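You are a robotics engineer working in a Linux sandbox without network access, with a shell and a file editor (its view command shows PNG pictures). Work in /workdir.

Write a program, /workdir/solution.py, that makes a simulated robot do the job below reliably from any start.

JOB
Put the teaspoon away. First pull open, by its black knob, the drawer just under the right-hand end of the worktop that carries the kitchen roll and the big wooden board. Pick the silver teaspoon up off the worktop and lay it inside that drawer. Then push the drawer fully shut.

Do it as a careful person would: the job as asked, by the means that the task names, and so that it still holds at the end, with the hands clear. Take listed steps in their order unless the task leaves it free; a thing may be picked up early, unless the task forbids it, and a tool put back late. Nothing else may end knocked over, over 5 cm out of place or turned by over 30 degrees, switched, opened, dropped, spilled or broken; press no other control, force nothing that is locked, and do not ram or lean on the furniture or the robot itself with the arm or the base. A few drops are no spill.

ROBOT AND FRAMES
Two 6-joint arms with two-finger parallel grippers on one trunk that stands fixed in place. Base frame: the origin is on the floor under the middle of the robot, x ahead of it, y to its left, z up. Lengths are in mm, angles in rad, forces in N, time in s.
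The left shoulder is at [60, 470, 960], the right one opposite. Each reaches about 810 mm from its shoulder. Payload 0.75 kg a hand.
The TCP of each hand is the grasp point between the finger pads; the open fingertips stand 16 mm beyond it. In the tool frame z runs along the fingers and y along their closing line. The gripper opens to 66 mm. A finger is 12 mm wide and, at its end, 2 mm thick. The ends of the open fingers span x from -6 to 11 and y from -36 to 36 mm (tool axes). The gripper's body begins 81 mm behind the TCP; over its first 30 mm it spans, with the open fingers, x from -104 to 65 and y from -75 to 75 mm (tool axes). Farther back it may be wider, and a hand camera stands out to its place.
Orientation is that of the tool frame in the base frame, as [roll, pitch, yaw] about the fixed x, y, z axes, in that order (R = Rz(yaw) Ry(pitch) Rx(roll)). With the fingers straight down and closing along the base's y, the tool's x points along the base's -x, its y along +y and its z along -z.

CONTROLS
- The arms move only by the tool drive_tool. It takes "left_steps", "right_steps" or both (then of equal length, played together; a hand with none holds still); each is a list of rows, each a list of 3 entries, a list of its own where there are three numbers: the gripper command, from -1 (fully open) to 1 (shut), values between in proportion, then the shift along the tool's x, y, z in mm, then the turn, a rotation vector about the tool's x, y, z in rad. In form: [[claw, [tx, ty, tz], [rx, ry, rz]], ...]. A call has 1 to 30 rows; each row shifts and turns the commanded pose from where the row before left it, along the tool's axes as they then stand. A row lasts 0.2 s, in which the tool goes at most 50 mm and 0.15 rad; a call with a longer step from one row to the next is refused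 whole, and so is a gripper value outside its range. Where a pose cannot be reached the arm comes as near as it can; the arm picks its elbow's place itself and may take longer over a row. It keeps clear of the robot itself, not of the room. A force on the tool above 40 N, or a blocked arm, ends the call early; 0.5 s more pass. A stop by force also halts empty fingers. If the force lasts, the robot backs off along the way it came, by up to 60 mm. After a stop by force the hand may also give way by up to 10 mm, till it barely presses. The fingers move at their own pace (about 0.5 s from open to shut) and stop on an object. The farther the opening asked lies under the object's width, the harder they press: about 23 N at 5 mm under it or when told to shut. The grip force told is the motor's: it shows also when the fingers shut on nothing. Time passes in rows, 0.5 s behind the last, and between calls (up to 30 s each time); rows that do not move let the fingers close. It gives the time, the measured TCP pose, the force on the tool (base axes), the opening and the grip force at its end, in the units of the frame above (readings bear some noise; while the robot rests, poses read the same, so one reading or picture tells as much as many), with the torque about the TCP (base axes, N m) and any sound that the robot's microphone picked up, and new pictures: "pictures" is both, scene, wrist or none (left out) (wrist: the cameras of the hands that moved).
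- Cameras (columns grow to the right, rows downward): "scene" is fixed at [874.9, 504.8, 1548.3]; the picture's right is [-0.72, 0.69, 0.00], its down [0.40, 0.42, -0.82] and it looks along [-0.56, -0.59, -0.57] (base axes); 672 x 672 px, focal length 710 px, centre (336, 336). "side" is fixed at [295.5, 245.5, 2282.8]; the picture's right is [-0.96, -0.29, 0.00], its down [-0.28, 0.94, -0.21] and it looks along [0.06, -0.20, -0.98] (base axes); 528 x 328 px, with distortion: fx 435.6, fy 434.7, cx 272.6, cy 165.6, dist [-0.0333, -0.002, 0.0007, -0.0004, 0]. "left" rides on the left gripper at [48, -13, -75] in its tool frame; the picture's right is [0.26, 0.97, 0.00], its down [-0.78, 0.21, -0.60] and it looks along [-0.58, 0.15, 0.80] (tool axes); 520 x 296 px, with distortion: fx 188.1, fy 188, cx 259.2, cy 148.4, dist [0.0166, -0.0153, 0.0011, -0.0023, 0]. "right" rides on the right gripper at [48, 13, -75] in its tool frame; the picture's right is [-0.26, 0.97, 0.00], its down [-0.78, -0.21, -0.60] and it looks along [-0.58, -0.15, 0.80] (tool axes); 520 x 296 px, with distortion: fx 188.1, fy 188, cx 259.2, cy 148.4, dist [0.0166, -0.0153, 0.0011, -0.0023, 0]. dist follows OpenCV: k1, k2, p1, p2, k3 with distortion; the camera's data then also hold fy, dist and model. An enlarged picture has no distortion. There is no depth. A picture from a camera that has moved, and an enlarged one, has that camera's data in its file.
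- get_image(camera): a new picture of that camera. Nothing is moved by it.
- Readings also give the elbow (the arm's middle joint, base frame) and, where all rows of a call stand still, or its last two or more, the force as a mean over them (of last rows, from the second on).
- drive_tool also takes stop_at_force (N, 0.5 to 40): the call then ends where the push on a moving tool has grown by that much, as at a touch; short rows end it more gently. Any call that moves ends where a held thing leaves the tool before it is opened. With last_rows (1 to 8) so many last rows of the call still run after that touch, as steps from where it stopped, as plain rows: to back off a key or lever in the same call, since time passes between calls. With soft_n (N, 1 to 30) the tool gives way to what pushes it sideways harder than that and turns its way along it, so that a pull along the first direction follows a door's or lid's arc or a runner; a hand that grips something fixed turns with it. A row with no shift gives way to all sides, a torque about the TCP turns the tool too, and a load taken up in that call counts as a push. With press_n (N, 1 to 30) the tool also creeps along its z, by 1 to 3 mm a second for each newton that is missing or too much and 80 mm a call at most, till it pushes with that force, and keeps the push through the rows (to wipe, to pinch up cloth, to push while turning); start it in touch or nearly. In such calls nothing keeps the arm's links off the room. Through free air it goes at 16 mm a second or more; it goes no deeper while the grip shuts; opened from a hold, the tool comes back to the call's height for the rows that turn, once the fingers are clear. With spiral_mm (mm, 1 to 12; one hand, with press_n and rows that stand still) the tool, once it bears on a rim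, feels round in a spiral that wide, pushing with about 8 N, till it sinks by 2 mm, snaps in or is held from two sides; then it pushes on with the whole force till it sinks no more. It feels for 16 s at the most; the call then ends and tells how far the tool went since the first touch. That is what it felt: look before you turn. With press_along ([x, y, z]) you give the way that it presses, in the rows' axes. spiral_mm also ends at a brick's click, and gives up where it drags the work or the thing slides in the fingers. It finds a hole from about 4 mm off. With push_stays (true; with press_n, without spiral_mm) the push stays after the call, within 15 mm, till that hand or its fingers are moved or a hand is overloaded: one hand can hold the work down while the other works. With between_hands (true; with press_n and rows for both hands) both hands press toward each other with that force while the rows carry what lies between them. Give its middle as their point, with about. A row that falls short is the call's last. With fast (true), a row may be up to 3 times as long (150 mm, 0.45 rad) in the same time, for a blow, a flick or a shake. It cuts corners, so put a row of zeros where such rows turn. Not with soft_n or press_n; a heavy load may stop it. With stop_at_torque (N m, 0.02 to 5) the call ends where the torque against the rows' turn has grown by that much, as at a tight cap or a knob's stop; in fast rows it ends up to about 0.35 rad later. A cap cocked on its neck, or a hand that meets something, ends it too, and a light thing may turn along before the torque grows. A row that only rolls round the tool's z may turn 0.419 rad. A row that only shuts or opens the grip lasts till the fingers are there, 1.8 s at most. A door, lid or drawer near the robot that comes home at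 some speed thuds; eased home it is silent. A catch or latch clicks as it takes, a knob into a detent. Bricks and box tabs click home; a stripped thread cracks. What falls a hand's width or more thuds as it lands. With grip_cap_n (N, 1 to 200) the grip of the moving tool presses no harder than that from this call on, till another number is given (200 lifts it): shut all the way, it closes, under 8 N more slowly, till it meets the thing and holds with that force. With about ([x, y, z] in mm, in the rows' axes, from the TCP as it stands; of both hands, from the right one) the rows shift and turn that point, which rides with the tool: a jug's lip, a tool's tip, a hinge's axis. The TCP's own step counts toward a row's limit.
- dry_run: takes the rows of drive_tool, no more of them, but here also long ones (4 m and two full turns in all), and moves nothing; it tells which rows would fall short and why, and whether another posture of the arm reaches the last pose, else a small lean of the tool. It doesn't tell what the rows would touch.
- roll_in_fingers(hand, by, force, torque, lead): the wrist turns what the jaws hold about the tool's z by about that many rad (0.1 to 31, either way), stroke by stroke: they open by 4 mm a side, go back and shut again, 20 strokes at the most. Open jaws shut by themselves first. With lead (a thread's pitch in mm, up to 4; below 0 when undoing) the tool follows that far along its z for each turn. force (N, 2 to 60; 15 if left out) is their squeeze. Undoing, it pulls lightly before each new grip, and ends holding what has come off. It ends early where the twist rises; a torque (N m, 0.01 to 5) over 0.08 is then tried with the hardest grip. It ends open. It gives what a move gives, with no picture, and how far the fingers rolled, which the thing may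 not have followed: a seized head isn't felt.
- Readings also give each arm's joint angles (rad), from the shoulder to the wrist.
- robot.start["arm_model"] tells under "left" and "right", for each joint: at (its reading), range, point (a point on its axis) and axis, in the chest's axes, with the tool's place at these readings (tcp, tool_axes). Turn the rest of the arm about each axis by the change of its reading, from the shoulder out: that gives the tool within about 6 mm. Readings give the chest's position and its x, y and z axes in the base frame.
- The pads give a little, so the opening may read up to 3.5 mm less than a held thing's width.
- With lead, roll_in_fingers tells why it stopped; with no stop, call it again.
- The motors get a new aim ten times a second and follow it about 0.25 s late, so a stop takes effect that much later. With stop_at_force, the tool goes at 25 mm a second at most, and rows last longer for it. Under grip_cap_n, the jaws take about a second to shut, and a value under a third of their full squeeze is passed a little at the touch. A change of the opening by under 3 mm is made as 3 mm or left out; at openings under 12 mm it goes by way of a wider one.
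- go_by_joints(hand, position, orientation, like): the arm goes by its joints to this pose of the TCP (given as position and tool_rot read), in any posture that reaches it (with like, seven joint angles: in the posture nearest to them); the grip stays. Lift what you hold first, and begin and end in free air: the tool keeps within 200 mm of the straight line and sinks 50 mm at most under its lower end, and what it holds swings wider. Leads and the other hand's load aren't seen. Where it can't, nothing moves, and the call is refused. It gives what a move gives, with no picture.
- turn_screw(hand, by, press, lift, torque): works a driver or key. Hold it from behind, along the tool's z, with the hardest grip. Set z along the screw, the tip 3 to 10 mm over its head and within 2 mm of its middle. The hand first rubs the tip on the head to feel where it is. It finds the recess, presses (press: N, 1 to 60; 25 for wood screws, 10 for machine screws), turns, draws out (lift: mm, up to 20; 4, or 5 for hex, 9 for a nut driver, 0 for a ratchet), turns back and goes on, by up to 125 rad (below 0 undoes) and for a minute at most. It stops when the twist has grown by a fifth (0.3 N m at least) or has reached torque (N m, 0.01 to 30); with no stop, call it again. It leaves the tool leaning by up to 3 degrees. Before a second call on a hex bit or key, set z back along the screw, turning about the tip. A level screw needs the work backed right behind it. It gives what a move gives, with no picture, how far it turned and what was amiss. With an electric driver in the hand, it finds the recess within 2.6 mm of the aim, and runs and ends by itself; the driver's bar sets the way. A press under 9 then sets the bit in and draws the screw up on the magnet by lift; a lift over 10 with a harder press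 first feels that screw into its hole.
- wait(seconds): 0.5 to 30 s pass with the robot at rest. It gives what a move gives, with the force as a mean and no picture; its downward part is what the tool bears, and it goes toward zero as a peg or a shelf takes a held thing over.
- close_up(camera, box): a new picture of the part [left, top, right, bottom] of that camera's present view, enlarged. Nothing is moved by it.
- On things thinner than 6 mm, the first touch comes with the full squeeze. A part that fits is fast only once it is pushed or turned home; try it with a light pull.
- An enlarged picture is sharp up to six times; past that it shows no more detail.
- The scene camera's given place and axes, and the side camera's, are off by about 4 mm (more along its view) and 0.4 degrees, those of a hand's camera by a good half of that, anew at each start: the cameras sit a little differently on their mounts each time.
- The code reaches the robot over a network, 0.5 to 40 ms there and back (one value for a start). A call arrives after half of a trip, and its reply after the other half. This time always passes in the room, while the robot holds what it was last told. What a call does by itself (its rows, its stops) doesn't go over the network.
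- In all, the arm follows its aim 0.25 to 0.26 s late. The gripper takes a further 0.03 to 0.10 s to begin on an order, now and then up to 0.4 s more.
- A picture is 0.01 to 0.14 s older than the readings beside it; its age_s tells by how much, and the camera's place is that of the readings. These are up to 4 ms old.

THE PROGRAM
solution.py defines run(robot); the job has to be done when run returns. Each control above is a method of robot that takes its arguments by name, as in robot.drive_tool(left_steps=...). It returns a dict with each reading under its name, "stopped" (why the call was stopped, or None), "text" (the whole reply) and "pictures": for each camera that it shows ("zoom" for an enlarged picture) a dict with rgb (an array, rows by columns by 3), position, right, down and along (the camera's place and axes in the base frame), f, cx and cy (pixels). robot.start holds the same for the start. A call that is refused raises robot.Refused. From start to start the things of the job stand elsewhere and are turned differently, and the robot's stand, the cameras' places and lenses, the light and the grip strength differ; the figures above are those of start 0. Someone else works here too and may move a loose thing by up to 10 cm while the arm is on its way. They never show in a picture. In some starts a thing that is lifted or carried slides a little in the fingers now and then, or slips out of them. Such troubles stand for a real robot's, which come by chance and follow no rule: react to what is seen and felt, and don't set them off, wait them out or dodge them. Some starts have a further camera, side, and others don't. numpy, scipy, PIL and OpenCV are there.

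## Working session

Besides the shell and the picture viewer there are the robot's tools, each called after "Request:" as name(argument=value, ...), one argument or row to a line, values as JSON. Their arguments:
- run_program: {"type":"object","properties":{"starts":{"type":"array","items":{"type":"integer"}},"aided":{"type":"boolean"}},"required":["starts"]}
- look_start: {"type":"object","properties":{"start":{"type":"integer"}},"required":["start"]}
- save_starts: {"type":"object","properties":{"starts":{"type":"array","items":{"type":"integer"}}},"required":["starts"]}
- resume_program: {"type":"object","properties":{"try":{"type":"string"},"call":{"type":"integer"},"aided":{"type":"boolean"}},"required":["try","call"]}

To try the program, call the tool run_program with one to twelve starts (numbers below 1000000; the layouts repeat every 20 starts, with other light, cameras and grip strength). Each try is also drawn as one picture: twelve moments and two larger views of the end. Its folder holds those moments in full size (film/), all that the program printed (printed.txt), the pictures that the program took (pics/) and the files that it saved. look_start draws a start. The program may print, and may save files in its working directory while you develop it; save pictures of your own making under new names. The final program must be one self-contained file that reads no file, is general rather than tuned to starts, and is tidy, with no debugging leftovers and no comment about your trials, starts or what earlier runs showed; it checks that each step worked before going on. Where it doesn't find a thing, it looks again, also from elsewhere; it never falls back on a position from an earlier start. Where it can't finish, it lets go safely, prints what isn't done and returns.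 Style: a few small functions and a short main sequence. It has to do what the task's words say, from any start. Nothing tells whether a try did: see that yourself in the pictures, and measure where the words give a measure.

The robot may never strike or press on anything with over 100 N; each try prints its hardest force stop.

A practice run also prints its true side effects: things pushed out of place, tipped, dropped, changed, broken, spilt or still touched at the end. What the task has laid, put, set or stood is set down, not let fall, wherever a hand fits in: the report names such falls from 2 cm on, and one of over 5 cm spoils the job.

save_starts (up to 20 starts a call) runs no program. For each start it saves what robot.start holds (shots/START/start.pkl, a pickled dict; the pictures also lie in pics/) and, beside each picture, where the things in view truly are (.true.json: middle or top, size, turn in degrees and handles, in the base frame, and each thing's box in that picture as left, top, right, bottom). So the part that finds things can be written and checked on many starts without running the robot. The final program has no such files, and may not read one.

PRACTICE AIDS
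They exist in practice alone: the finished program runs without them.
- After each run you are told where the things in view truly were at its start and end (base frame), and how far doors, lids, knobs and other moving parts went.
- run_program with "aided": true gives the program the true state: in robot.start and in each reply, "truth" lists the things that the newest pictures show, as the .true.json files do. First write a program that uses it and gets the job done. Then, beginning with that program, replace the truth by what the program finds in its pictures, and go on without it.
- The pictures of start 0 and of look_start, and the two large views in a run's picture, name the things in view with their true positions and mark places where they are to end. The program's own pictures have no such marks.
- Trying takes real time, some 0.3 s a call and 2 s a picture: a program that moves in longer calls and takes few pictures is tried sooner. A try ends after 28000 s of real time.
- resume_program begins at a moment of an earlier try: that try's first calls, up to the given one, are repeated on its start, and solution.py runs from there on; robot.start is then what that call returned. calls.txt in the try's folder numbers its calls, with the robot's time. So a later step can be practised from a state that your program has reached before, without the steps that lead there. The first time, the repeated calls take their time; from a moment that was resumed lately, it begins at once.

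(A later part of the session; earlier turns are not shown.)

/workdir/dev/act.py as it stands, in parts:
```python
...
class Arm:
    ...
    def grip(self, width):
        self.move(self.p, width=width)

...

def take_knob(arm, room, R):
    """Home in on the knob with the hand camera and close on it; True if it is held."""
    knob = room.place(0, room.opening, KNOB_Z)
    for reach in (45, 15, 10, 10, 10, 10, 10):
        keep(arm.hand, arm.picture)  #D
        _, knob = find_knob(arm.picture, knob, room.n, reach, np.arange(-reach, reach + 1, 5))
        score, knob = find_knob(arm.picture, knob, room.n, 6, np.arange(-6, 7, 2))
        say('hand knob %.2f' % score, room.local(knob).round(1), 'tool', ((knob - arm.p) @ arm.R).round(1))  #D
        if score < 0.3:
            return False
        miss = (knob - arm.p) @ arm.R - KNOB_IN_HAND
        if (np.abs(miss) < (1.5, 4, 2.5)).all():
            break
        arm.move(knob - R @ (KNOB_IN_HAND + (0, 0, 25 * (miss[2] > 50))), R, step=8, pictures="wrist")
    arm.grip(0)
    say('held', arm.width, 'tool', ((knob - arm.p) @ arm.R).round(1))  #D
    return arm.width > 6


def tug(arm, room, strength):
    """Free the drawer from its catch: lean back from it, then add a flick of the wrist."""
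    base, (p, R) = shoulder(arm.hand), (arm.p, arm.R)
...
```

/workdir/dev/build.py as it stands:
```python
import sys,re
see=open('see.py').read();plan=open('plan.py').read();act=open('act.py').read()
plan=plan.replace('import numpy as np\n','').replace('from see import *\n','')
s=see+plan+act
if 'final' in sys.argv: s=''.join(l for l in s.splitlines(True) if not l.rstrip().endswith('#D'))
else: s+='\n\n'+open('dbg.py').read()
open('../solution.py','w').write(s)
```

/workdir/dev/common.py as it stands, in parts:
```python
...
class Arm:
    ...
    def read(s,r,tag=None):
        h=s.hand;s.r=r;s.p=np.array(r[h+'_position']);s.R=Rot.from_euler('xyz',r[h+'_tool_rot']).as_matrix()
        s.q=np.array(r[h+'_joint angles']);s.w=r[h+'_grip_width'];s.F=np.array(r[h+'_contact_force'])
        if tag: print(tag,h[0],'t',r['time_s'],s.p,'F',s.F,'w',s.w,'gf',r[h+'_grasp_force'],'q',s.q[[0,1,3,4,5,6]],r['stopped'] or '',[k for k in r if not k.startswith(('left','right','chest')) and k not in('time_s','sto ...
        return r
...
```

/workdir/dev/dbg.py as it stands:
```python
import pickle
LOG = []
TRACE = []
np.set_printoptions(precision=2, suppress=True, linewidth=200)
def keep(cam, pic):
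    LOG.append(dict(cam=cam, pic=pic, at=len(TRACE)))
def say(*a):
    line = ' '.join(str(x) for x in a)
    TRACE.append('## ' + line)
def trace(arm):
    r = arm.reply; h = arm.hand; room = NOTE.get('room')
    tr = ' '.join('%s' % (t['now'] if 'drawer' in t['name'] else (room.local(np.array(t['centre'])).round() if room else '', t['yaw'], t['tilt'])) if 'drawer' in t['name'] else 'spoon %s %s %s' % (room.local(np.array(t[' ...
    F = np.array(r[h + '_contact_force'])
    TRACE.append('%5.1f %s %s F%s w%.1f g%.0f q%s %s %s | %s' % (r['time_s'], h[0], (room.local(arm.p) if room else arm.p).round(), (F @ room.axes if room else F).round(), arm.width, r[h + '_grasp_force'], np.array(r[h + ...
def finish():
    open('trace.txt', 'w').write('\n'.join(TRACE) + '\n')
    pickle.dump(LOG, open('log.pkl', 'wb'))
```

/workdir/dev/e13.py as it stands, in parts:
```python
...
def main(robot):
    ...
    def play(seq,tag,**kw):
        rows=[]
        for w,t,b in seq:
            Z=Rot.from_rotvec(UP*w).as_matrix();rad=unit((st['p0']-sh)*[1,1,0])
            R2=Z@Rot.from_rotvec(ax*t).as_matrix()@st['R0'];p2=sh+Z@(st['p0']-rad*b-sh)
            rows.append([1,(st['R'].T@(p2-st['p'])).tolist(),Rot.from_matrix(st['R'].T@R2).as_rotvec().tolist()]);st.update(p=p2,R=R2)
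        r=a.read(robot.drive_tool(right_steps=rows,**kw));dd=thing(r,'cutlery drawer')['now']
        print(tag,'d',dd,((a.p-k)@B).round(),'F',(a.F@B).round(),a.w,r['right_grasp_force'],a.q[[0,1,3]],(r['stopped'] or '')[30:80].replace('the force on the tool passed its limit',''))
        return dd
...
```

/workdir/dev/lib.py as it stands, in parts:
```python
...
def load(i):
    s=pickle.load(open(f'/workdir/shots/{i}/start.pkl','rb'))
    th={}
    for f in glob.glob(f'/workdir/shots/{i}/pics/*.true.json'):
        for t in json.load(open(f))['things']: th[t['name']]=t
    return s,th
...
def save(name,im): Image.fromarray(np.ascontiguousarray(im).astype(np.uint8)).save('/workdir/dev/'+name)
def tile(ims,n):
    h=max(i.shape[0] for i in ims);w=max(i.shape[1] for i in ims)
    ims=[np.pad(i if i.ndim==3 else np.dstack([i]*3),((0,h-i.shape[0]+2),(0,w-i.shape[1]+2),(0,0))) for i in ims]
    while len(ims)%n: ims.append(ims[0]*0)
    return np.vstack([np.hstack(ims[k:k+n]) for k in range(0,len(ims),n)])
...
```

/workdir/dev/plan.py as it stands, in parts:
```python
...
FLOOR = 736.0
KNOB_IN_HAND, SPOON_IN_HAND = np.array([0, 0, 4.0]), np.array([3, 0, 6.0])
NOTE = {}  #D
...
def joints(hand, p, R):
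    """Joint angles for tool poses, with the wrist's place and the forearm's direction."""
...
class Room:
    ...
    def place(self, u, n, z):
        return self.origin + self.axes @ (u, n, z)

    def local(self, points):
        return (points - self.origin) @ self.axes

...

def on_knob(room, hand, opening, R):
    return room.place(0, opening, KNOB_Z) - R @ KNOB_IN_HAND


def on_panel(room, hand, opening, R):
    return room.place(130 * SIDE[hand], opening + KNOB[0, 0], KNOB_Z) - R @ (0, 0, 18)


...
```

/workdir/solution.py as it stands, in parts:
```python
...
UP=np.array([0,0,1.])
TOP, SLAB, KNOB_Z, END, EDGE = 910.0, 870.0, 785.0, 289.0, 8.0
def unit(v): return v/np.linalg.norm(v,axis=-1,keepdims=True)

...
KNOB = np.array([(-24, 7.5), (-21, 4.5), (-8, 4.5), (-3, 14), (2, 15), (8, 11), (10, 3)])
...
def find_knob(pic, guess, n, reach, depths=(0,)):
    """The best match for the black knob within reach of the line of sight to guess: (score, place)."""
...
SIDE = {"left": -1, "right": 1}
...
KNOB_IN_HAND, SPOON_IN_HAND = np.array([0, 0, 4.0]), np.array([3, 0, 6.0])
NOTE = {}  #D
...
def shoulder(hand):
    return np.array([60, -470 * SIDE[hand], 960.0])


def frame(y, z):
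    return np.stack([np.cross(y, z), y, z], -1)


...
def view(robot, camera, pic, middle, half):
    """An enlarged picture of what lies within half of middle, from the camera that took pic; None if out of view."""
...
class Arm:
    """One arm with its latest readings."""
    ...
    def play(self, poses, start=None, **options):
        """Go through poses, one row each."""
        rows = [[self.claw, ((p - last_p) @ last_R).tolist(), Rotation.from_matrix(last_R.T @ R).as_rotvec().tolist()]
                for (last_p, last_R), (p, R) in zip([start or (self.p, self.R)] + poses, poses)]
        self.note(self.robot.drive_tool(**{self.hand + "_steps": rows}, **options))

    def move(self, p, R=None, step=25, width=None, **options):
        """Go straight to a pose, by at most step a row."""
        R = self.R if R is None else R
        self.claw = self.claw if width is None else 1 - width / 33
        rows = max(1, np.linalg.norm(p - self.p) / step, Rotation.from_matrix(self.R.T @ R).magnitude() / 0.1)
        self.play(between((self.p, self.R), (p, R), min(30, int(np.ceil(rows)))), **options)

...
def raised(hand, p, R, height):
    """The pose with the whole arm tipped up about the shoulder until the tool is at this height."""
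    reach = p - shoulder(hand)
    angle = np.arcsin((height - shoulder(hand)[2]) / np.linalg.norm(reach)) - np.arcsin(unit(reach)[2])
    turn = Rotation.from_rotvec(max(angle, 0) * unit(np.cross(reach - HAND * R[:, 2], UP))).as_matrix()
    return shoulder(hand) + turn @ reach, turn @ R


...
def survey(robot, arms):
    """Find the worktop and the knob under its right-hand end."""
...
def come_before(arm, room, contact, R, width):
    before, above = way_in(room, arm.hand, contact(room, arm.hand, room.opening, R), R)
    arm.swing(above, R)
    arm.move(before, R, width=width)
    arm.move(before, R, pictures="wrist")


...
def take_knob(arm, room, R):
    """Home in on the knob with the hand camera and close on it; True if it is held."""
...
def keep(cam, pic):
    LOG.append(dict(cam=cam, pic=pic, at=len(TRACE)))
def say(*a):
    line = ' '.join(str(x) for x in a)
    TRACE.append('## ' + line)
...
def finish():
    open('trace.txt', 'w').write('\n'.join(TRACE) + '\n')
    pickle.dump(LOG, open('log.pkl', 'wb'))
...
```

```bash
cd /workdir/runs/025_start0; grep -v "hand knob" trace.txt | grep -B1 -A4 "## held" | grep -v "^--" | cut -c1-200 | sed 's/spoon.*//; s/STOP stopped in//; s/the force on the tool passed its limit//' | head -60; grep -c "hand knob" trace.txt; cat ../018_start0/printed.txt ../019_start40/printed.txt| cut -c1-200 | head -40
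```

```text
 24.6 r [-25.  14. 785.] F[ 7. 12.  4.] w25.2 g23 q[ 0.86  1.15  1.1  -1.7   0.97  0.3 ]   | -0.0 
## held 25.2 tool [ 3.7 -4.7  7.9]
 26.1 r [-26.  14. 786.] F[  4. -14.   1.] w25.2 g23 q[ 0.88  1.23  0.95 -1.61  1.09  0.21]   | 0.7 
## lean 0.4
 27.4 r [-23.  19. 785.] F[ 4. -5.  0.] w25.7 g23 q[ 0.82  1.04  1.31 -1.92  0.79  0.52]   row 2 (right hand):  at 40 N (the readings are from afte
## tug 0 5.9
 37.3 r [-25.  14. 786.] F[-6. 15.  0.] w25.2 g23 q[ 0.86  1.15  1.1  -1.7   0.97  0.31]   | -0.0 
## held 25.2 tool [ 3.2 -4.3  8.6]
 38.9 r [-25.  14. 787.] F[  7. -13.   1.] w25.3 g23 q[ 0.89  1.24  0.93 -1.6   1.1   0.21]   | 0.3 
## lean 0.1
 39.9 r [-20.  19. 787.] F[ 4. -5. -1.] w26.5 g23 q[ 0.84  1.06  1.28 -1.87  0.85  0.5 ]   row 2 (right hand):  at 47 N (the readings are from afte
## tug 12 5.4
 51.1 r [-22.  14. 787.] F[-16.  20.   1.] w25.3 g23 q[ 0.86  1.14  1.12 -1.7   0.97  0.32]   | -0.0 
## held 25.3 tool [ 1.4 -4.4  9.6]
 52.7 r [-23.  13. 788.] F[ 6. -7.  5.] w25.7 g23 q[ 0.89  1.23  0.95 -1.6   1.1   0.21]   | 0.0 
## lean -0.5
 53.9 r [-21.  17. 786.] F[ 7. -5.  2.] w25.8 g23 q[ 0.83  1.04  1.31 -1.9   0.81  0.51]   row 2 (right hand):  at 40 N (the readings are from afte
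## tug 0 3.4
 65.2 r [-21.  14. 788.] F[-5. 20. -0.] w25.7 g23 q[ 0.86  1.13  1.12 -1.69  0.97  0.33]   | -0.0 
## held 25.7 tool [-0.2 -4.6 10.7]
 66.7 r [-21.  14. 789.] F[15. -7.  1.] w25.7 g22 q[ 0.89  1.24  0.92 -1.58  1.14  0.2 ]   | 0.0 
## lean -0.1
 67.8 r [-17.  17. 788.] F[-3. -6. -1.] w26.5 g23 q[ 0.84  1.06  1.27 -1.84  0.88  0.48]   row 2 (right hand):  at 48 N (the readings are from afte
## tug 12 3.1
 77.9 r [-17.  13. 789.] F[-15.   9.  -0.] w26.4 g23 q[ 0.86  1.12  1.16 -1.74  0.99  0.34]   | -0.0 
## held 26.4 tool [-2.2 -3.5 11.1]
 79.4 r [-17.  15. 790.] F[  5. -19.   4.] w26.4 g23 q[ 0.89  1.22  0.96 -1.61  1.14  0.22]   | 1.2 
## lean 1.1
 80.6 r [-16.  15. 788.] F[ 7. -6.  2.] w26.5 g22 q[ 0.84  1.06  1.29 -1.87  0.88  0.48]   row 2 (right hand):  at 40 N (the readings are from afte
## tug 0 1.3
 92.3 r [-17.  14. 789.] F[-4.  7. -4.] w26.5 g23 q[ 0.86  1.11  1.16 -1.71  0.98  0.31]   | -0.0 
## held 26.5 tool [-3.1 -4.1 12.1]
 93.8 r [-17.  14. 790.] F[ 19. -18.  -1.] w26.4 g23 q[ 0.9   1.25  0.9  -1.57  1.18  0.18]   | 0.9 
## lean 0.5
 94.9 r [-17.  28. 789.] F[19. -2.  6.] w26.5 g22 q[ 0.89  1.11  1.19 -1.76  0.99  0.38]   row 2 (right hand):  at 46 N (the readings are from afte
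## tug 12 14.6
109.1 r [-20.  13. 788.] F[ 4. 24. 11.] w25.7 g23 q[ 0.86  1.13  1.15 -1.72  0.97  0.34]   | -0.0 
## held 25.7 tool [-0.6 -4.  11.4]
110.7 r [-21.  13. 788.] F[ 3.  0. 11.] w25.8 g23 q[ 0.88  1.21  0.99 -1.63  1.09  0.23]   | -0.0 
## lean -0.4
111.9 r [-19.  15. 786.] F[ 7. -5.  2.] w25.8 g23 q[ 0.81  1.03  1.33 -1.93  0.79  0.53]   row 2 (right hand):  at 40 N (the readings are from afte
## tug 0 2.1
123.9 r [-18.  14. 789.] F[-4. 23.  0.] w26.4 g23 q[ 0.86  1.11  1.16 -1.72  0.98  0.35]   | -0.0 
## held 26.4 tool [-2.6 -3.3 12. ]
125.4 r [-18.  13. 790.] F[15.  1.  3.] w26.2 g23 q[ 0.89  1.24  0.92 -1.57  1.15  0.2 ]   | -0.0 
## lean -0.7
126.8 r [-15.  15. 789.] F[-6.  2.  2.] w27.7 g23 q[ 0.85  1.07  1.27 -1.84  0.91  0.48]   row 2 (right hand):  at 58 N (the readings are from afte
## tug 12 1.3
138.6 r [-14.  14. 790.] F[-8. 12. -1.] w27.4 g23 q[ 0.86  1.1   1.18 -1.72  0.98  0.33]   | -0.0 
## held 27.4 tool [-5.  -3.9 13.8]
140.3 r [-14.  14. 792.] F[ 14. -13.   0.] w27.4 g23 q[ 0.9   1.24  0.93 -1.58  1.18  0.19]   | 0.5 
## lean 0.1
141.2 r [-12.  16. 790.] F[-31. -14.  -9.] w27.9 g23 q[ 0.84  1.04  1.31 -1.86  0.89  0.5 ]   | 1.6 
## tug 0 2.7
151.9 r [-15.  13. 790.] F[-6. 13.  2.] w27.4 g23 q[ 0.86  1.11  1.19 -1.75  0.98  0.36]   | -0.0 
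## held 27.4 tool [-4.6 -3.6 12.6]
153.4 r [-15.  14. 791.] F[  2. -13.   6.] w27.4 g23 q[ 0.89  1.22  0.97 -1.6   1.15  0.22]   | 0.4 
## lean 0.6
154.5 r [ -8.  15. 793.] F[31.  1. 10.] w28.2 g23 q[ 0.86  1.07  1.26 -1.78  0.96  0.45]   row 2 (right hand):  at 40 N (the readings are from afte
## tug 12 2.0
98
 windup d 1.1 [-9. 15.  6.] F [  9. -18.   9.] 26.5 23.2 [0.89 1.22 0.99] 
[(0.1, -0.08, 0), (0.12, 0.14, 14)] d 22.4 [-9. 37.  4.] F [19.  3.  6.] 26.5 22.8 [0.87 1.05 1.32]   at 45 N (t
 reshut -0.0
 windup d 1.0 [-8. 14.  6.] F [ 13. -17.   9.] 26.9 23.0 [0.89 1.22 0.98] 
[(0.1, -0.08, 0), (0.12, 0.14, 22)] d 0.0 [-6. 14.  6.] F [10. -5.  3.] 27.2 22.7 [0.85 1.07 1.28]   at 48 N (t
 windup d 1.4 [-4. 16.  8.] F [ 19. -21.   8.] 27.5 23.0 [0.9  1.22 0.98] 
[(0.12, 0.12, 14)] d 19.3 [-1. 34.  7.] F [25.  3. 10.] 27.4 23.2 [0.89 1.05 1.31]   at 40 N (t
 reshut -0.0
 windup d 1.3 [-4. 16.  8.] F [ 19. -20.  10.] 27.5 22.7 [0.9  1.22 0.98] 
[(0.12, 0.12, 24)] d 14.9 [ 0. 29.  9.] F [28.  0.  8.] 27.0 22.4 [0.9  1.11 1.22]   at 40 N (t
 reshut 0.0
 windup d 0.9 [-10.  14.   5.] F [  8. -17.   9.] 26.4 22.8 [0.89 1.22 0.99] 
[(0.1, -0.08, 0), (0.12, 0.14, 32)] d 18.7 [-9. 33.  4.] F [20.  2.  6.] 26.7 22.9 [0.88 1.08 1.26]   at 48 N (t
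 reshut -0.0
 windup d 0.9 [-9. 15.  6.] F [ 13. -18.  10.] 26.9 23.6 [0.89 1.22 0.98] 
[(0.12, 0.12, 36)] d 0.0 [-6. 14.  6.] F [21. -4.  7.] 27.0 22.6 [0.88 1.15 1.13]   at 48 N (t
 windup d 0.9 [-9. 15.  4.] F [ -7. -16.   4.] 26.1 32.4 [0.85 1.08 1.26] 
wait d 1.5 [-9.1 15.9  3.5] F [ -8. -15.   3.] 26.1 [0.85 1.08 1.26]
wait d 1.6 [-9.3 16.1  3.6] F [ -9. -15.   3.] 26.1 [0.85 1.08 1.26]
radial 2 d 1.6 [-9. 16.  4.] F [-27. -15.  -3.] 26.1 33.1 [0.85 1.08 1.27] 
wait d 2.0 [-9.1 16.5  3.8] F [-23. -17.  -3.] 26.1 [0.85 1.08 1.27]
wait d 2.1 [-9.  16.8  3.6] F [-20. -17.  -2.] 26.1 [0.85 1.08 1.27]
radial 4 d 0.8 [-9. 16.  4.] F [-3. -3. -2.] 26.1 33.3 [0.85 1.08 1.27]   at 40 N (t
```

```bash
cd /workdir/dev; cat > x2.py <<'E'
def now(arm): return [t for t in arm.reply['truth'] if t['name']=='cutlery drawer'][0]['now']
def run(robot):
    arms = {hand: Arm(robot, hand) for hand in SIDE}
    try:
        for arm in arms.values(): arm.move(*raised(arm.hand, arm.p, arm.R, 1130))
        room = survey(robot, arms);NOTE['room']=room
        yaw,pitch=np.radians([-36,15]);z=np.cos(pitch)*(np.sin(yaw)*room.u-np.cos(yaw)*room.n)-np.sin(pitch)*UP;R=frame(unit(np.cross(room.n,z)),z)
        arm=arms['right'];come_before(arm,room,on_knob,R,44)
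        KNOB_IN_HAND[:]=-4,0,5
        take_knob(arm,room,R)
        arm.move(arm.p,pictures='both');keep('right',arm.picture);view(robot,'right',arm.picture,arm.p,50);view(robot,'scene',robot.start['pictures']['scene'],arm.p,100)
        base,(p,R)=shoulder('right'),(arm.p,arm.R);pivot = unit(np.cross(R[:, 2], room.n))
        arm.play([(p,Rotation.from_rotvec(-.06*i*pivot).as_matrix()@R) for i in range(1,6)]);print(arm.reply['text'][:900])
        arm.play([(p,R)],start=(p,Rotation.from_rotvec(-.3*pivot).as_matrix()@R),fast=True);print(arm.reply['text'][:300])
    finally: finish()
E
python3 build.py; cat x2.py >> ../solution.py
```

```text
(no output)
```

Request:
run_program(
  starts=[0],
  aided=true,
)

```text
start 0: the program ran to its end; ended at 27 s after 24 calls; force stops 0; side effects: far1 drawer is still touched; picture: runs/026_start0/film.png
truly, at the start (base frame, mm): cutlery drawer middle [745.0, -272.0, 763.0], slid to 0.0 (shut 0.0, open 410.0); teaspoon middle [598.0, -169.0, 917.0], turned 12.0 degrees; magnetic planner middle [-40.0, -988.0, 1070.0], turned 135.0 degrees
truly, at the end (base frame, mm): cutlery drawer middle [745.0, -272.0, 763.0], slid to -0.0 (shut 0.0, open 410.0); teaspoon middle [598.0, -169.0, 917.0], turned 12.0 degrees; toddler beaker middle [525.0, -355.0, 953.0], turned -135.0 degrees; cereal cupboard door middle [612.0, -138.0, 410.0], turned to 0.0 degrees (shut 0.0, open 100.0)
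truly, parts that move: cutlery drawer slides from 0 (shut) to 410 (open) mm: 0 at the start, 0 to 0 on the way, -0 at the end; cereal cupboard door turns from 0 (shut) to 100 (open) degrees: 0 at the start, 0 to 0 on the way, 0 at the end
time_s: 26.6
left_position: [199.8, 613.7, 1106.5]
left_tool_rot: [3.141, -0.016, -2.342]
left_contact_force: [1.7, 1.6, 0.3]
left_wrist_torque: [-0.06, 0.02, 0.03]
left_grip_width: 66.0
left_grasp_force: 0.1
left_joint angles: [-0.799, -0.499, 0.0, 1.887, 0.0, 1.77, 0.0]
left_elbow: [-3.9, 404.8, 1251.9]
right_position: [595.2, -98.0, 787.4]
right_tool_rot: [-1.817, -0.358, -1.744]
right_contact_force: [-17.2, -2.0, 7.4]
right_wrist_torque: [-0.09, -0.02, 1.14]
right_grip_width: 25.7
right_grasp_force: 23.6
right_joint angles: [0.883, 1.222, 0.0, 0.969, -1.625, 1.093, 0.215]
right_elbow: [251.9, -237.1, 1007.1]
right hand out of reach, approached as far as the arm can: row 3 (row 3: joint 2 at its end (1 is at the shoulder); short by 1.0 mm and 0.052 rad)
right joints allow a turn about the tool's z of: [2.793, -3.142]
chest position: [0.1, 0.5, 960.0]
chest axes: [[1.0, 0.0, 0.0], [0.0
time_s: 27.4
left_position: [199.8, 613.7, 1106.6]
left_tool_rot: [-3.141, -0.014, -2.342]
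left_contact_force: [2.0, 1.3, 1.2]
left_wrist_torque: [-0.06, 0.01, 0.02]
left_grip_width: 66.0
left_grasp_force: 0.1
left_joint angles: [-0.799, -0.499, 0.0, 1.887, 0.0, 1.77, -0.002]
left_elbow: [-3.9, 404.
```

```bash
cd /workdir/runs/026_start0; tail -18 trace.txt | cut -c1-200 | sed 's/spoon.*//'; cd /workdir/dev; python3 -c "
from lib import *
L=pickle.load(open('/workdir/runs/026_start0/log.pkl','rb'))
save('a.png',tile([e['pic']['rgb'] for e in L[-4:-1]]+[cv2.resize(L[-1]['pic']['rgb'],(520,520))],2))"
```

```text
 17.5 r [-12.  26. 797.] F[20.  0.  9.] w44.0 g0 q[ 0.89  1.09  1.19 -1.72  1.01  0.35]   | 0.0 
## hand knob 0.46 [-28.8   5.1 788.9] tool [-1.3  1.  27.9]
 18.7 r [-25.  14. 793.] F[22.  3. 10.] w44.0 g0 q[ 0.86  1.13  1.11 -1.71  0.98  0.3 ]   | -0.0 
## hand knob 0.46 [-28.5   5.2 787.8] tool [ 1.1  3.  10.3]
 19.6 r [-26.  14. 792.] F[2. 7. 5.] w43.9 g0 q[ 0.86  1.13  1.11 -1.72  0.97  0.31]   | -0.0 
## hand knob 0.46 [-28.6   5.2 788.3] tool [2.9 2.4 9.4]
 20.6 r [-26.  14. 792.] F[1. 9. 5.] w44.4 g1 q[ 0.86  1.13  1.12 -1.74  0.97  0.32]   | -0.0 
## hand knob 0.47 [-28.9   5.7 788.3] tool [2.3 1.9 8.8]
 21.4 r [-26.  14. 792.] F[-7. 11.  2.] w44.9 g2 q[ 0.86  1.13  1.12 -1.74  0.97  0.31]   | -0.0 
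## hand knob 0.47 [-28.6   5.2 788.3] tool [2.3 1.9 9. ]
 22.2 r [-25.  14. 791.] F[ 3. 10.  6.] w45.4 g4 q[ 0.86  1.13  1.12 -1.73  0.97  0.3 ]   | -0.0 
## hand knob 0.47 [-28.5   5.2 787.8] tool [1.8 1.9 9.2]
 23.1 r [-25.  14. 791.] F[ 7. 13.  8.] w44.9 g2 q[ 0.86  1.13  1.12 -1.73  0.97  0.3 ]   | -0.0 
 24.7 r [-22.  14. 787.] F[11. 13.  8.] w25.3 g23 q[ 0.86  1.14  1.13 -1.72  0.97  0.33]   | -0.0 
## held 25.3 tool [ 1.3 -3.4  9.7]
 25.4 r [-22.  14. 787.] F[10. 13.  6.] w25.5 g23 q[ 0.86  1.14  1.13 -1.72  0.97  0.33]   | -0.0 
 26.6 r [-23.  13. 787.] F[14. 11.  7.] w25.7 g24 q[ 0.88  1.22  0.97 -1.62  1.09  0.21]   | -0.0 
 27.4 r [-23.  14. 785.] F[-26.  16.  -1.] w25.3 g23 q[ 0.82  1.05  1.29 -1.9   0.81  0.5 ]   | -0.0 
```

View /workdir/dev/a.png

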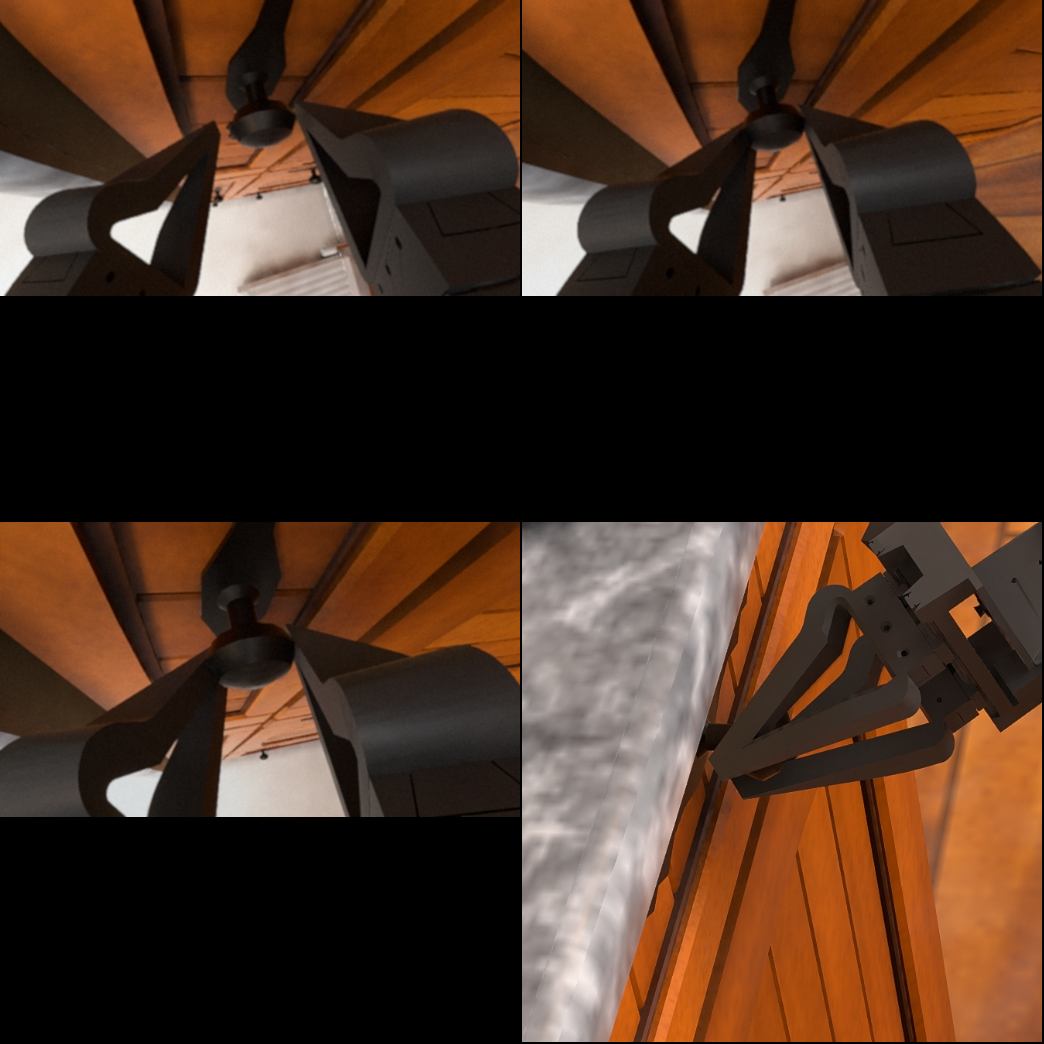

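```bash
cd /workdir/dev; python3 - <<'E'
s=open('act.py').read()
a=s.index('def take_knob');b=s.index('def tug')
s=s[:a]+'''def take_knob(arm, room, R):
    """Home in on the knob with the hand camera, go in to the drawer's front and close; True if the knob is held."""
    knob = room.place(0, room.opening, KNOB_Z)
    for reach in (45, 15, 10, 10, 10):
        keep(arm.hand, arm.picture)  #D
        _, knob = find_knob(arm.picture, knob, room.n, reach, np.arange(-reach, reach + 1, 5))
        score, knob = find_knob(arm.picture, knob, room.n, 6, np.arange(-6, 7, 2))
        say('hand knob %.2f' % score, room.local(knob).round(1), 'tool', ((knob - arm.p) @ arm.R).round(1))  #D
        if score < 0.3:
            return False
        grasp = around_knob(room, knob, R)
        if (np.abs((grasp - arm.p) @ room.axes) < (2.5, 16, 3)).all():
            break
        arm.move(grasp + (20 if reach > 20 else 8) * room.n, R, step=8, pictures="wrist")
    arm.move(grasp - 4 * room.n, R, step=5)
    arm.grip(0)
    say('held', arm.width, 'tool', ((knob - arm.p) @ arm.R).round(1))  #D
    return arm.width > 20


'''+s[b:]
open('act.py','w').write(s)
s=open('plan.py').read()
s=s.replace('''def on_knob(room, hand, opening, R):
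    return room.place(0, opening, KNOB_Z) - R @ KNOB_IN_HAND


def on_panel(room, hand, opening, R):
    return room.place(130 * SIDE[hand], opening + KNOB[0, 0], KNOB_Z) - R @ (0, 0, 18)
''','''def around_knob(room, knob, R):
    """Where the tool is when the fingertips touch the drawer's front on either side of the knob."""
    return knob + FRONT * room.n - R @ FINGERTIP


def on_knob(room, hand, opening, R):
    return around_knob(room, room.place(0, opening, KNOB_Z), R)


def on_panel(room, hand, opening, R):
    return around_knob(room, room.place(130 * SIDE[hand], opening, KNOB_Z), R)
''')
s=s.replace("KNOB_IN_HAND, SPOON_IN_HAND = np.array([0, 0, 4.0]), np.array([3, 0, 6.0])","FRONT = -10.5\nFINGERTIP, SPOON_IN_HAND = np.array([5, 0, 16.0]), np.array([0, 0, 6.0])")
open('plan.py','w').write(s)
E
cat > x1.py <<'E'
def now(arm): return [t for t in arm.reply['truth'] if t['name']=='cutlery drawer'][0]['now']
def tug2(arm,room,t0,seq):
    base,(p,R)=shoulder(arm.hand),(arm.p,arm.R)
    outward=unit((p-base)*(1,1,0));pivot=unit(np.cross(R[:,2],room.n));c=p+R@FINGERTIP+11*room.n
    def pose(w,t,b):
        Z=Rotation.from_rotvec(w*UP).as_matrix();T=Rotation.from_rotvec(t*pivot).as_matrix()
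        return base+Z@(c+T@(p-c)-b*outward-base),Z@T@R
    tmin=-.2
    while joints(arm.hand,*pose(0,tmin,0))[0][1]>1.205 and tmin<0: tmin+=.01
    f=lambda t:max(t,tmin)
    lean=[pose(.085*min(1,i/3),f(t0)*i/5,0) for i in range(1,6)]
    arm.play(lean);d0=now(arm)
    if d0>6 or arm.stopped:return 'lean %.1f %s'%(d0,(arm.stopped or '')[31:48])
    F0=(arm.reply['right_contact_force']@room.axes).round().astype(int)[:2]
    arm.play([pose(w,f(t),b) for w,t,b in seq],start=lean[-1],fast=True)
    return 't%.2f %s %.1f>%.1f'%(tmin,F0,d0,now(arm))
def run(robot):
    arms = {hand: Arm(robot, hand) for hand in SIDE}
    try:
        for arm in arms.values(): arm.move(*raised(arm.hand, arm.p, arm.R, 1130))
        room = survey(robot, arms);NOTE['room']=room
        yaw,pitch=np.radians([-36,15]);z=np.cos(pitch)*(np.sin(yaw)*room.u-np.cos(yaw)*room.n)-np.sin(pitch)*UP;R=frame(unit(np.cross(room.n,z)),z)
        arm=arms['right'];come_before(arm,room,on_knob,R,54)
        for name,(t0,seq) in VAR.items():
            if not take_knob(arm,room,R): print('miss');break
            w=arm.width;p=arm.p;out=tug2(arm,room,t0,seq);d=now(arm);st=arm.stopped or ''
            print(name,'w%.0f>%.0f h%.0f'%(w,arm.width,(arm.p-p)@room.n),out,st[11:16],st[31:45],st[72:79] if 'force' in st else '')
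            if out.startswith('lean') and d>6: break
            if d>2:
                arm.move(arm.p,width=0 if arm.width>20 else 0);arm.move(p-(25 if arm.width>20 else 40)*room.n,R,step=6)
                if now(arm)>1:print('reshut failed',now(arm));break
            arm.move(arm.p,width=54);arm.move(p+room.n*30,R,step=12);arm.move(p+room.n*20,R,pictures='wrist')
    finally: finish()
VAR=dict(A=(-.2,[(.1,-.03,0),(.12,.14,2)]),B=(-.2,[(.1,-.03,0),(.12,.14,12)]),C=(-.2,[(.1,.14,2),(.1,.14,2)]),
 D=(.14,[(.085,-.03,0),(.085,-.2,0),(.1,-.03,0),(.1,.14,2)]),E=(.14,[(.085,-.2,0),(.1,.14,2),(.1,.14,2)]),
 F=(.1,[(.085,-.08,0),(.085,.1,2)]*3),G=(.14,[(.085,-.2,0),(.085,-.2,0)]))
E
python3 build.py; cat x1.py >> ../solution.py
```

```text
(no output)
```

Request:
run_program(
  starts=[0,31,40],
  aided=true,
)

```text
start 0: the program ran to its end; ended at 29 s after 22 calls; force stops 0; side effects: far1 drawer is still touched; picture: runs/027_start0/film.png
truly, at the start (base frame, mm): cutlery drawer middle [745.0, -272.0, 763.0], slid to 0.0 (shut 0.0, open 410.0); teaspoon middle [598.0, -169.0, 917.0], turned 12.0 degrees; magnetic planner middle [-40.0, -988.0, 1070.0], turned 135.0 degrees
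truly, at the end (base frame, mm): cutlery drawer middle [744.0, -270.0, 763.0], slid to 2.3 (shut 0.0, open 410.0); teaspoon middle [582.0, -225.0, 917.0], turned 13.0 degrees; toddler beaker middle [525.0, -355.0, 953.0], turned -135.0 degrees; cereal cupboard door middle [612.0, -138.0, 410.0], turned to 0.0 degrees (shut 0.0, open 100.0)
truly, parts that move: cutlery drawer slides from 0 (shut) to 410 (open) mm: 0 at the start, 0 to 2.4 on the way, 2.3 at the end; cereal cupboard door turns from 0 (shut) to 100 (open) degrees: 0 at the start, 0 to 0 on the way, 0 at the end
A w26>26 h5 t-0.10 [ 21 -24] 1.7>2.4   
reshut failed 2.3

start 31: the program ran to its end; ended at 60 s after 48 calls; force stops 2, the hardest at 43 N; side effects: far1 drawer is still touched; picture: runs/027_start31/film.png
truly, at the start (base frame, mm): cutlery drawer middle [745.0, -272.0, 763.0], slid to 0.0 (shut 0.0, open 410.0); teaspoon middle [576.0, -240.0, 917.0], turned -165.0 degrees; toddler beaker middle [619.0, -371.0, 953.0], turned -135.0 degrees
truly, at the end (base frame, mm): cutlery drawer middle [744.0, -270.0, 763.0], slid to 2.1 (shut 0.0, open 410.0); teaspoon middle [576.0, -240.0, 917.0], turned -165.0 degrees; toddler beaker middle [619.0, -371.0, 953.0], turned -135.0 degrees; cereal cupboard door middle [612.0, -138.0, 410.0], turned to 0.0 degrees (shut 0.0, open 100.0)
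truly, parts that move: cutlery drawer slides from 0 (shut) to 410 (open) mm: 0 at the start, 0 to 3.7 on the way, 2.1 at the end; cereal cupboard door turns from 0 (shut) to 100 (open) degrees: 0 at the start, 0 to 0 on the way, 0 at the end
A w27>27 h1 t-0.14 [ 25 -23] 1.4>1.0 row 2 the force on t  40 N (
B w26>27 h4 t-0.13 [ 18 -25] 1.5>3.7 row 2 the force on t  43 N (
C w27>27 h2 t-0.14 [ 18 -24] 1.4>2.3   
reshut failed 2.1

start 40: the program ran to its end; ended at 103 s after 89 calls; force stops 7, the hardest at 48 N; side effects: none; picture: runs/027_start40/film.png
truly, at the start (base frame, mm): cutlery drawer middle [745.0, -272.0, 763.0], slid to 0.0 (shut 0.0, open 410.0); teaspoon middle [598.0, -169.0, 917.0], turned 12.0 degrees; magnetic planner middle [-40.0, -988.0, 1070.0], turned 135.0 degrees
truly, at the end (base frame, mm): cutlery drawer middle [745.0, -271.0, 763.0], slid to 0.0 (shut 0.0, open 410.0); teaspoon middle [598.0, -169.0, 917.0], turned 12.0 degrees; toddler beaker middle [525.0, -355.0, 953.0], turned -135.0 degrees; cereal cupboard door middle [612.0, -138.0, 410.0], turned to 0.0 degrees (shut 0.0, open 100.0)
truly, parts that move: cutlery drawer slides from 0 (shut) to 410 (open) mm: 0 at the start, 0 to 9.8 on the way, 0 at the end; cereal cupboard door turns from 0 (shut) to 100 (open) degrees: 0 at the start, 0 to 0 on the way, 0 at the end
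A w28>28 h2 t-0.14 [ 18 -26] 1.5>1.0 row 2 the force on t  40 N (
B w27>27 h10 t-0.13 [ 20 -25] 1.4>9.8 row 2 the force on t  48 N (
C w27>27 h1 t-0.13 [ 18 -22] 1.3>0.9 row 2 the force on t  40 N (
D w27>27 h1 t-0.14 [-25 -17] 1.8>0.9 row 4 the force on t  40 N (
E w26>26 h2 t-0.13 [-27 -19] 1.9>1.0 row 3 the force on t  40 N (
F w28>28 h3 t-0.13 [-25 -18] 1.9>2.1   
G w27>26 h2 t-0.12 [-22 -18] 1.7>1.7
```

```bash
cd /workdir/dev; ls; wc -l see.py plan.py act.py dbg.py build.py x1.py; cat build.py; cat dbg.py
```

```text
a.png
a0.png
a6.png
act.py
b.png
beakers.pkl
build.py
common.py
dbg.py
e1.py
e10.py
e11.py
e12.py
e13.py
e14.py
e15.py
e2.py
e3.py
e4.py
e5.py
e6.py
e7.py
e8.py
e9.py
kin.py
lib.py
plan.py
see.py
t1.py
t10.py
t11.py
t12.py
t13.py
t14.py
t15.py
t16.py
t17.py
t18.py
t19.py
t2.py
t20.py
t21.py
t22.py
t3.py
t4.py
t5.py
t6.py
t7.py
t8.py
t9.py
x1.py
x2.py
  194 see.py
  219 plan.py
  323 act.py
   17 dbg.py
    7 build.py
   36 x1.py
  796 total
import sys,re
see=open('see.py').read();plan=open('plan.py').read();act=open('act.py').read()
plan=plan.replace('import numpy as np\n','').replace('from see import *\n','')
s=see+plan+act
if 'final' in sys.argv: s=''.join(l for l in s.splitlines(True) if not l.rstrip().endswith('#D'))
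else: s+='\n\n'+open('dbg.py').read()
open('../solution.py','w').write(s)
import pickle
LOG = []
TRACE = []
np.set_printoptions(precision=2, suppress=True, linewidth=200)
def keep(cam, pic):
    LOG.append(dict(cam=cam, pic=pic, at=len(TRACE)))
def say(*a):
    line = ' '.join(str(x) for x in a)
    TRACE.append('## ' + line)
def trace(arm):
    r = arm.reply; h = arm.hand; room = NOTE.get('room')
    tr = ' '.join('%s' % (t['now'] if 'drawer' in t['name'] else (room.local(np.array(t['centre'])).round() if room else '', t['yaw'], t['tilt'])) if 'drawer' in t['name'] else 'spoon %s %s %s' % (room.local(np.array(t['centre'])).round() if room else '', t['yaw'], t['tilt']) for t in r.get('truth') or [] if t['name'] in ('cutlery drawer', 'teaspoon'))
    F = np.array(r[h + '_contact_force'])
    TRACE.append('%5.1f %s %s F%s w%.1f g%.0f q%s %s %s | %s' % (r['time_s'], h[0], (room.local(arm.p) if room else arm.p).round(), (F @ room.axes if room else F).round(), arm.width, r[h + '_grasp_force'], np.array(r[h + '_joint angles'])[[0, 1, 3, 4, 5, 6]], r.get('heard', ''), ('STOP ' + r['stopped'][:110]) if r.get('stopped') else '', tr))
def finish():
    open('trace.txt', 'w').write('\n'.join(TRACE) + '\n')
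    pickle.dump(LOG, open('log.pkl', 'wb'))
```

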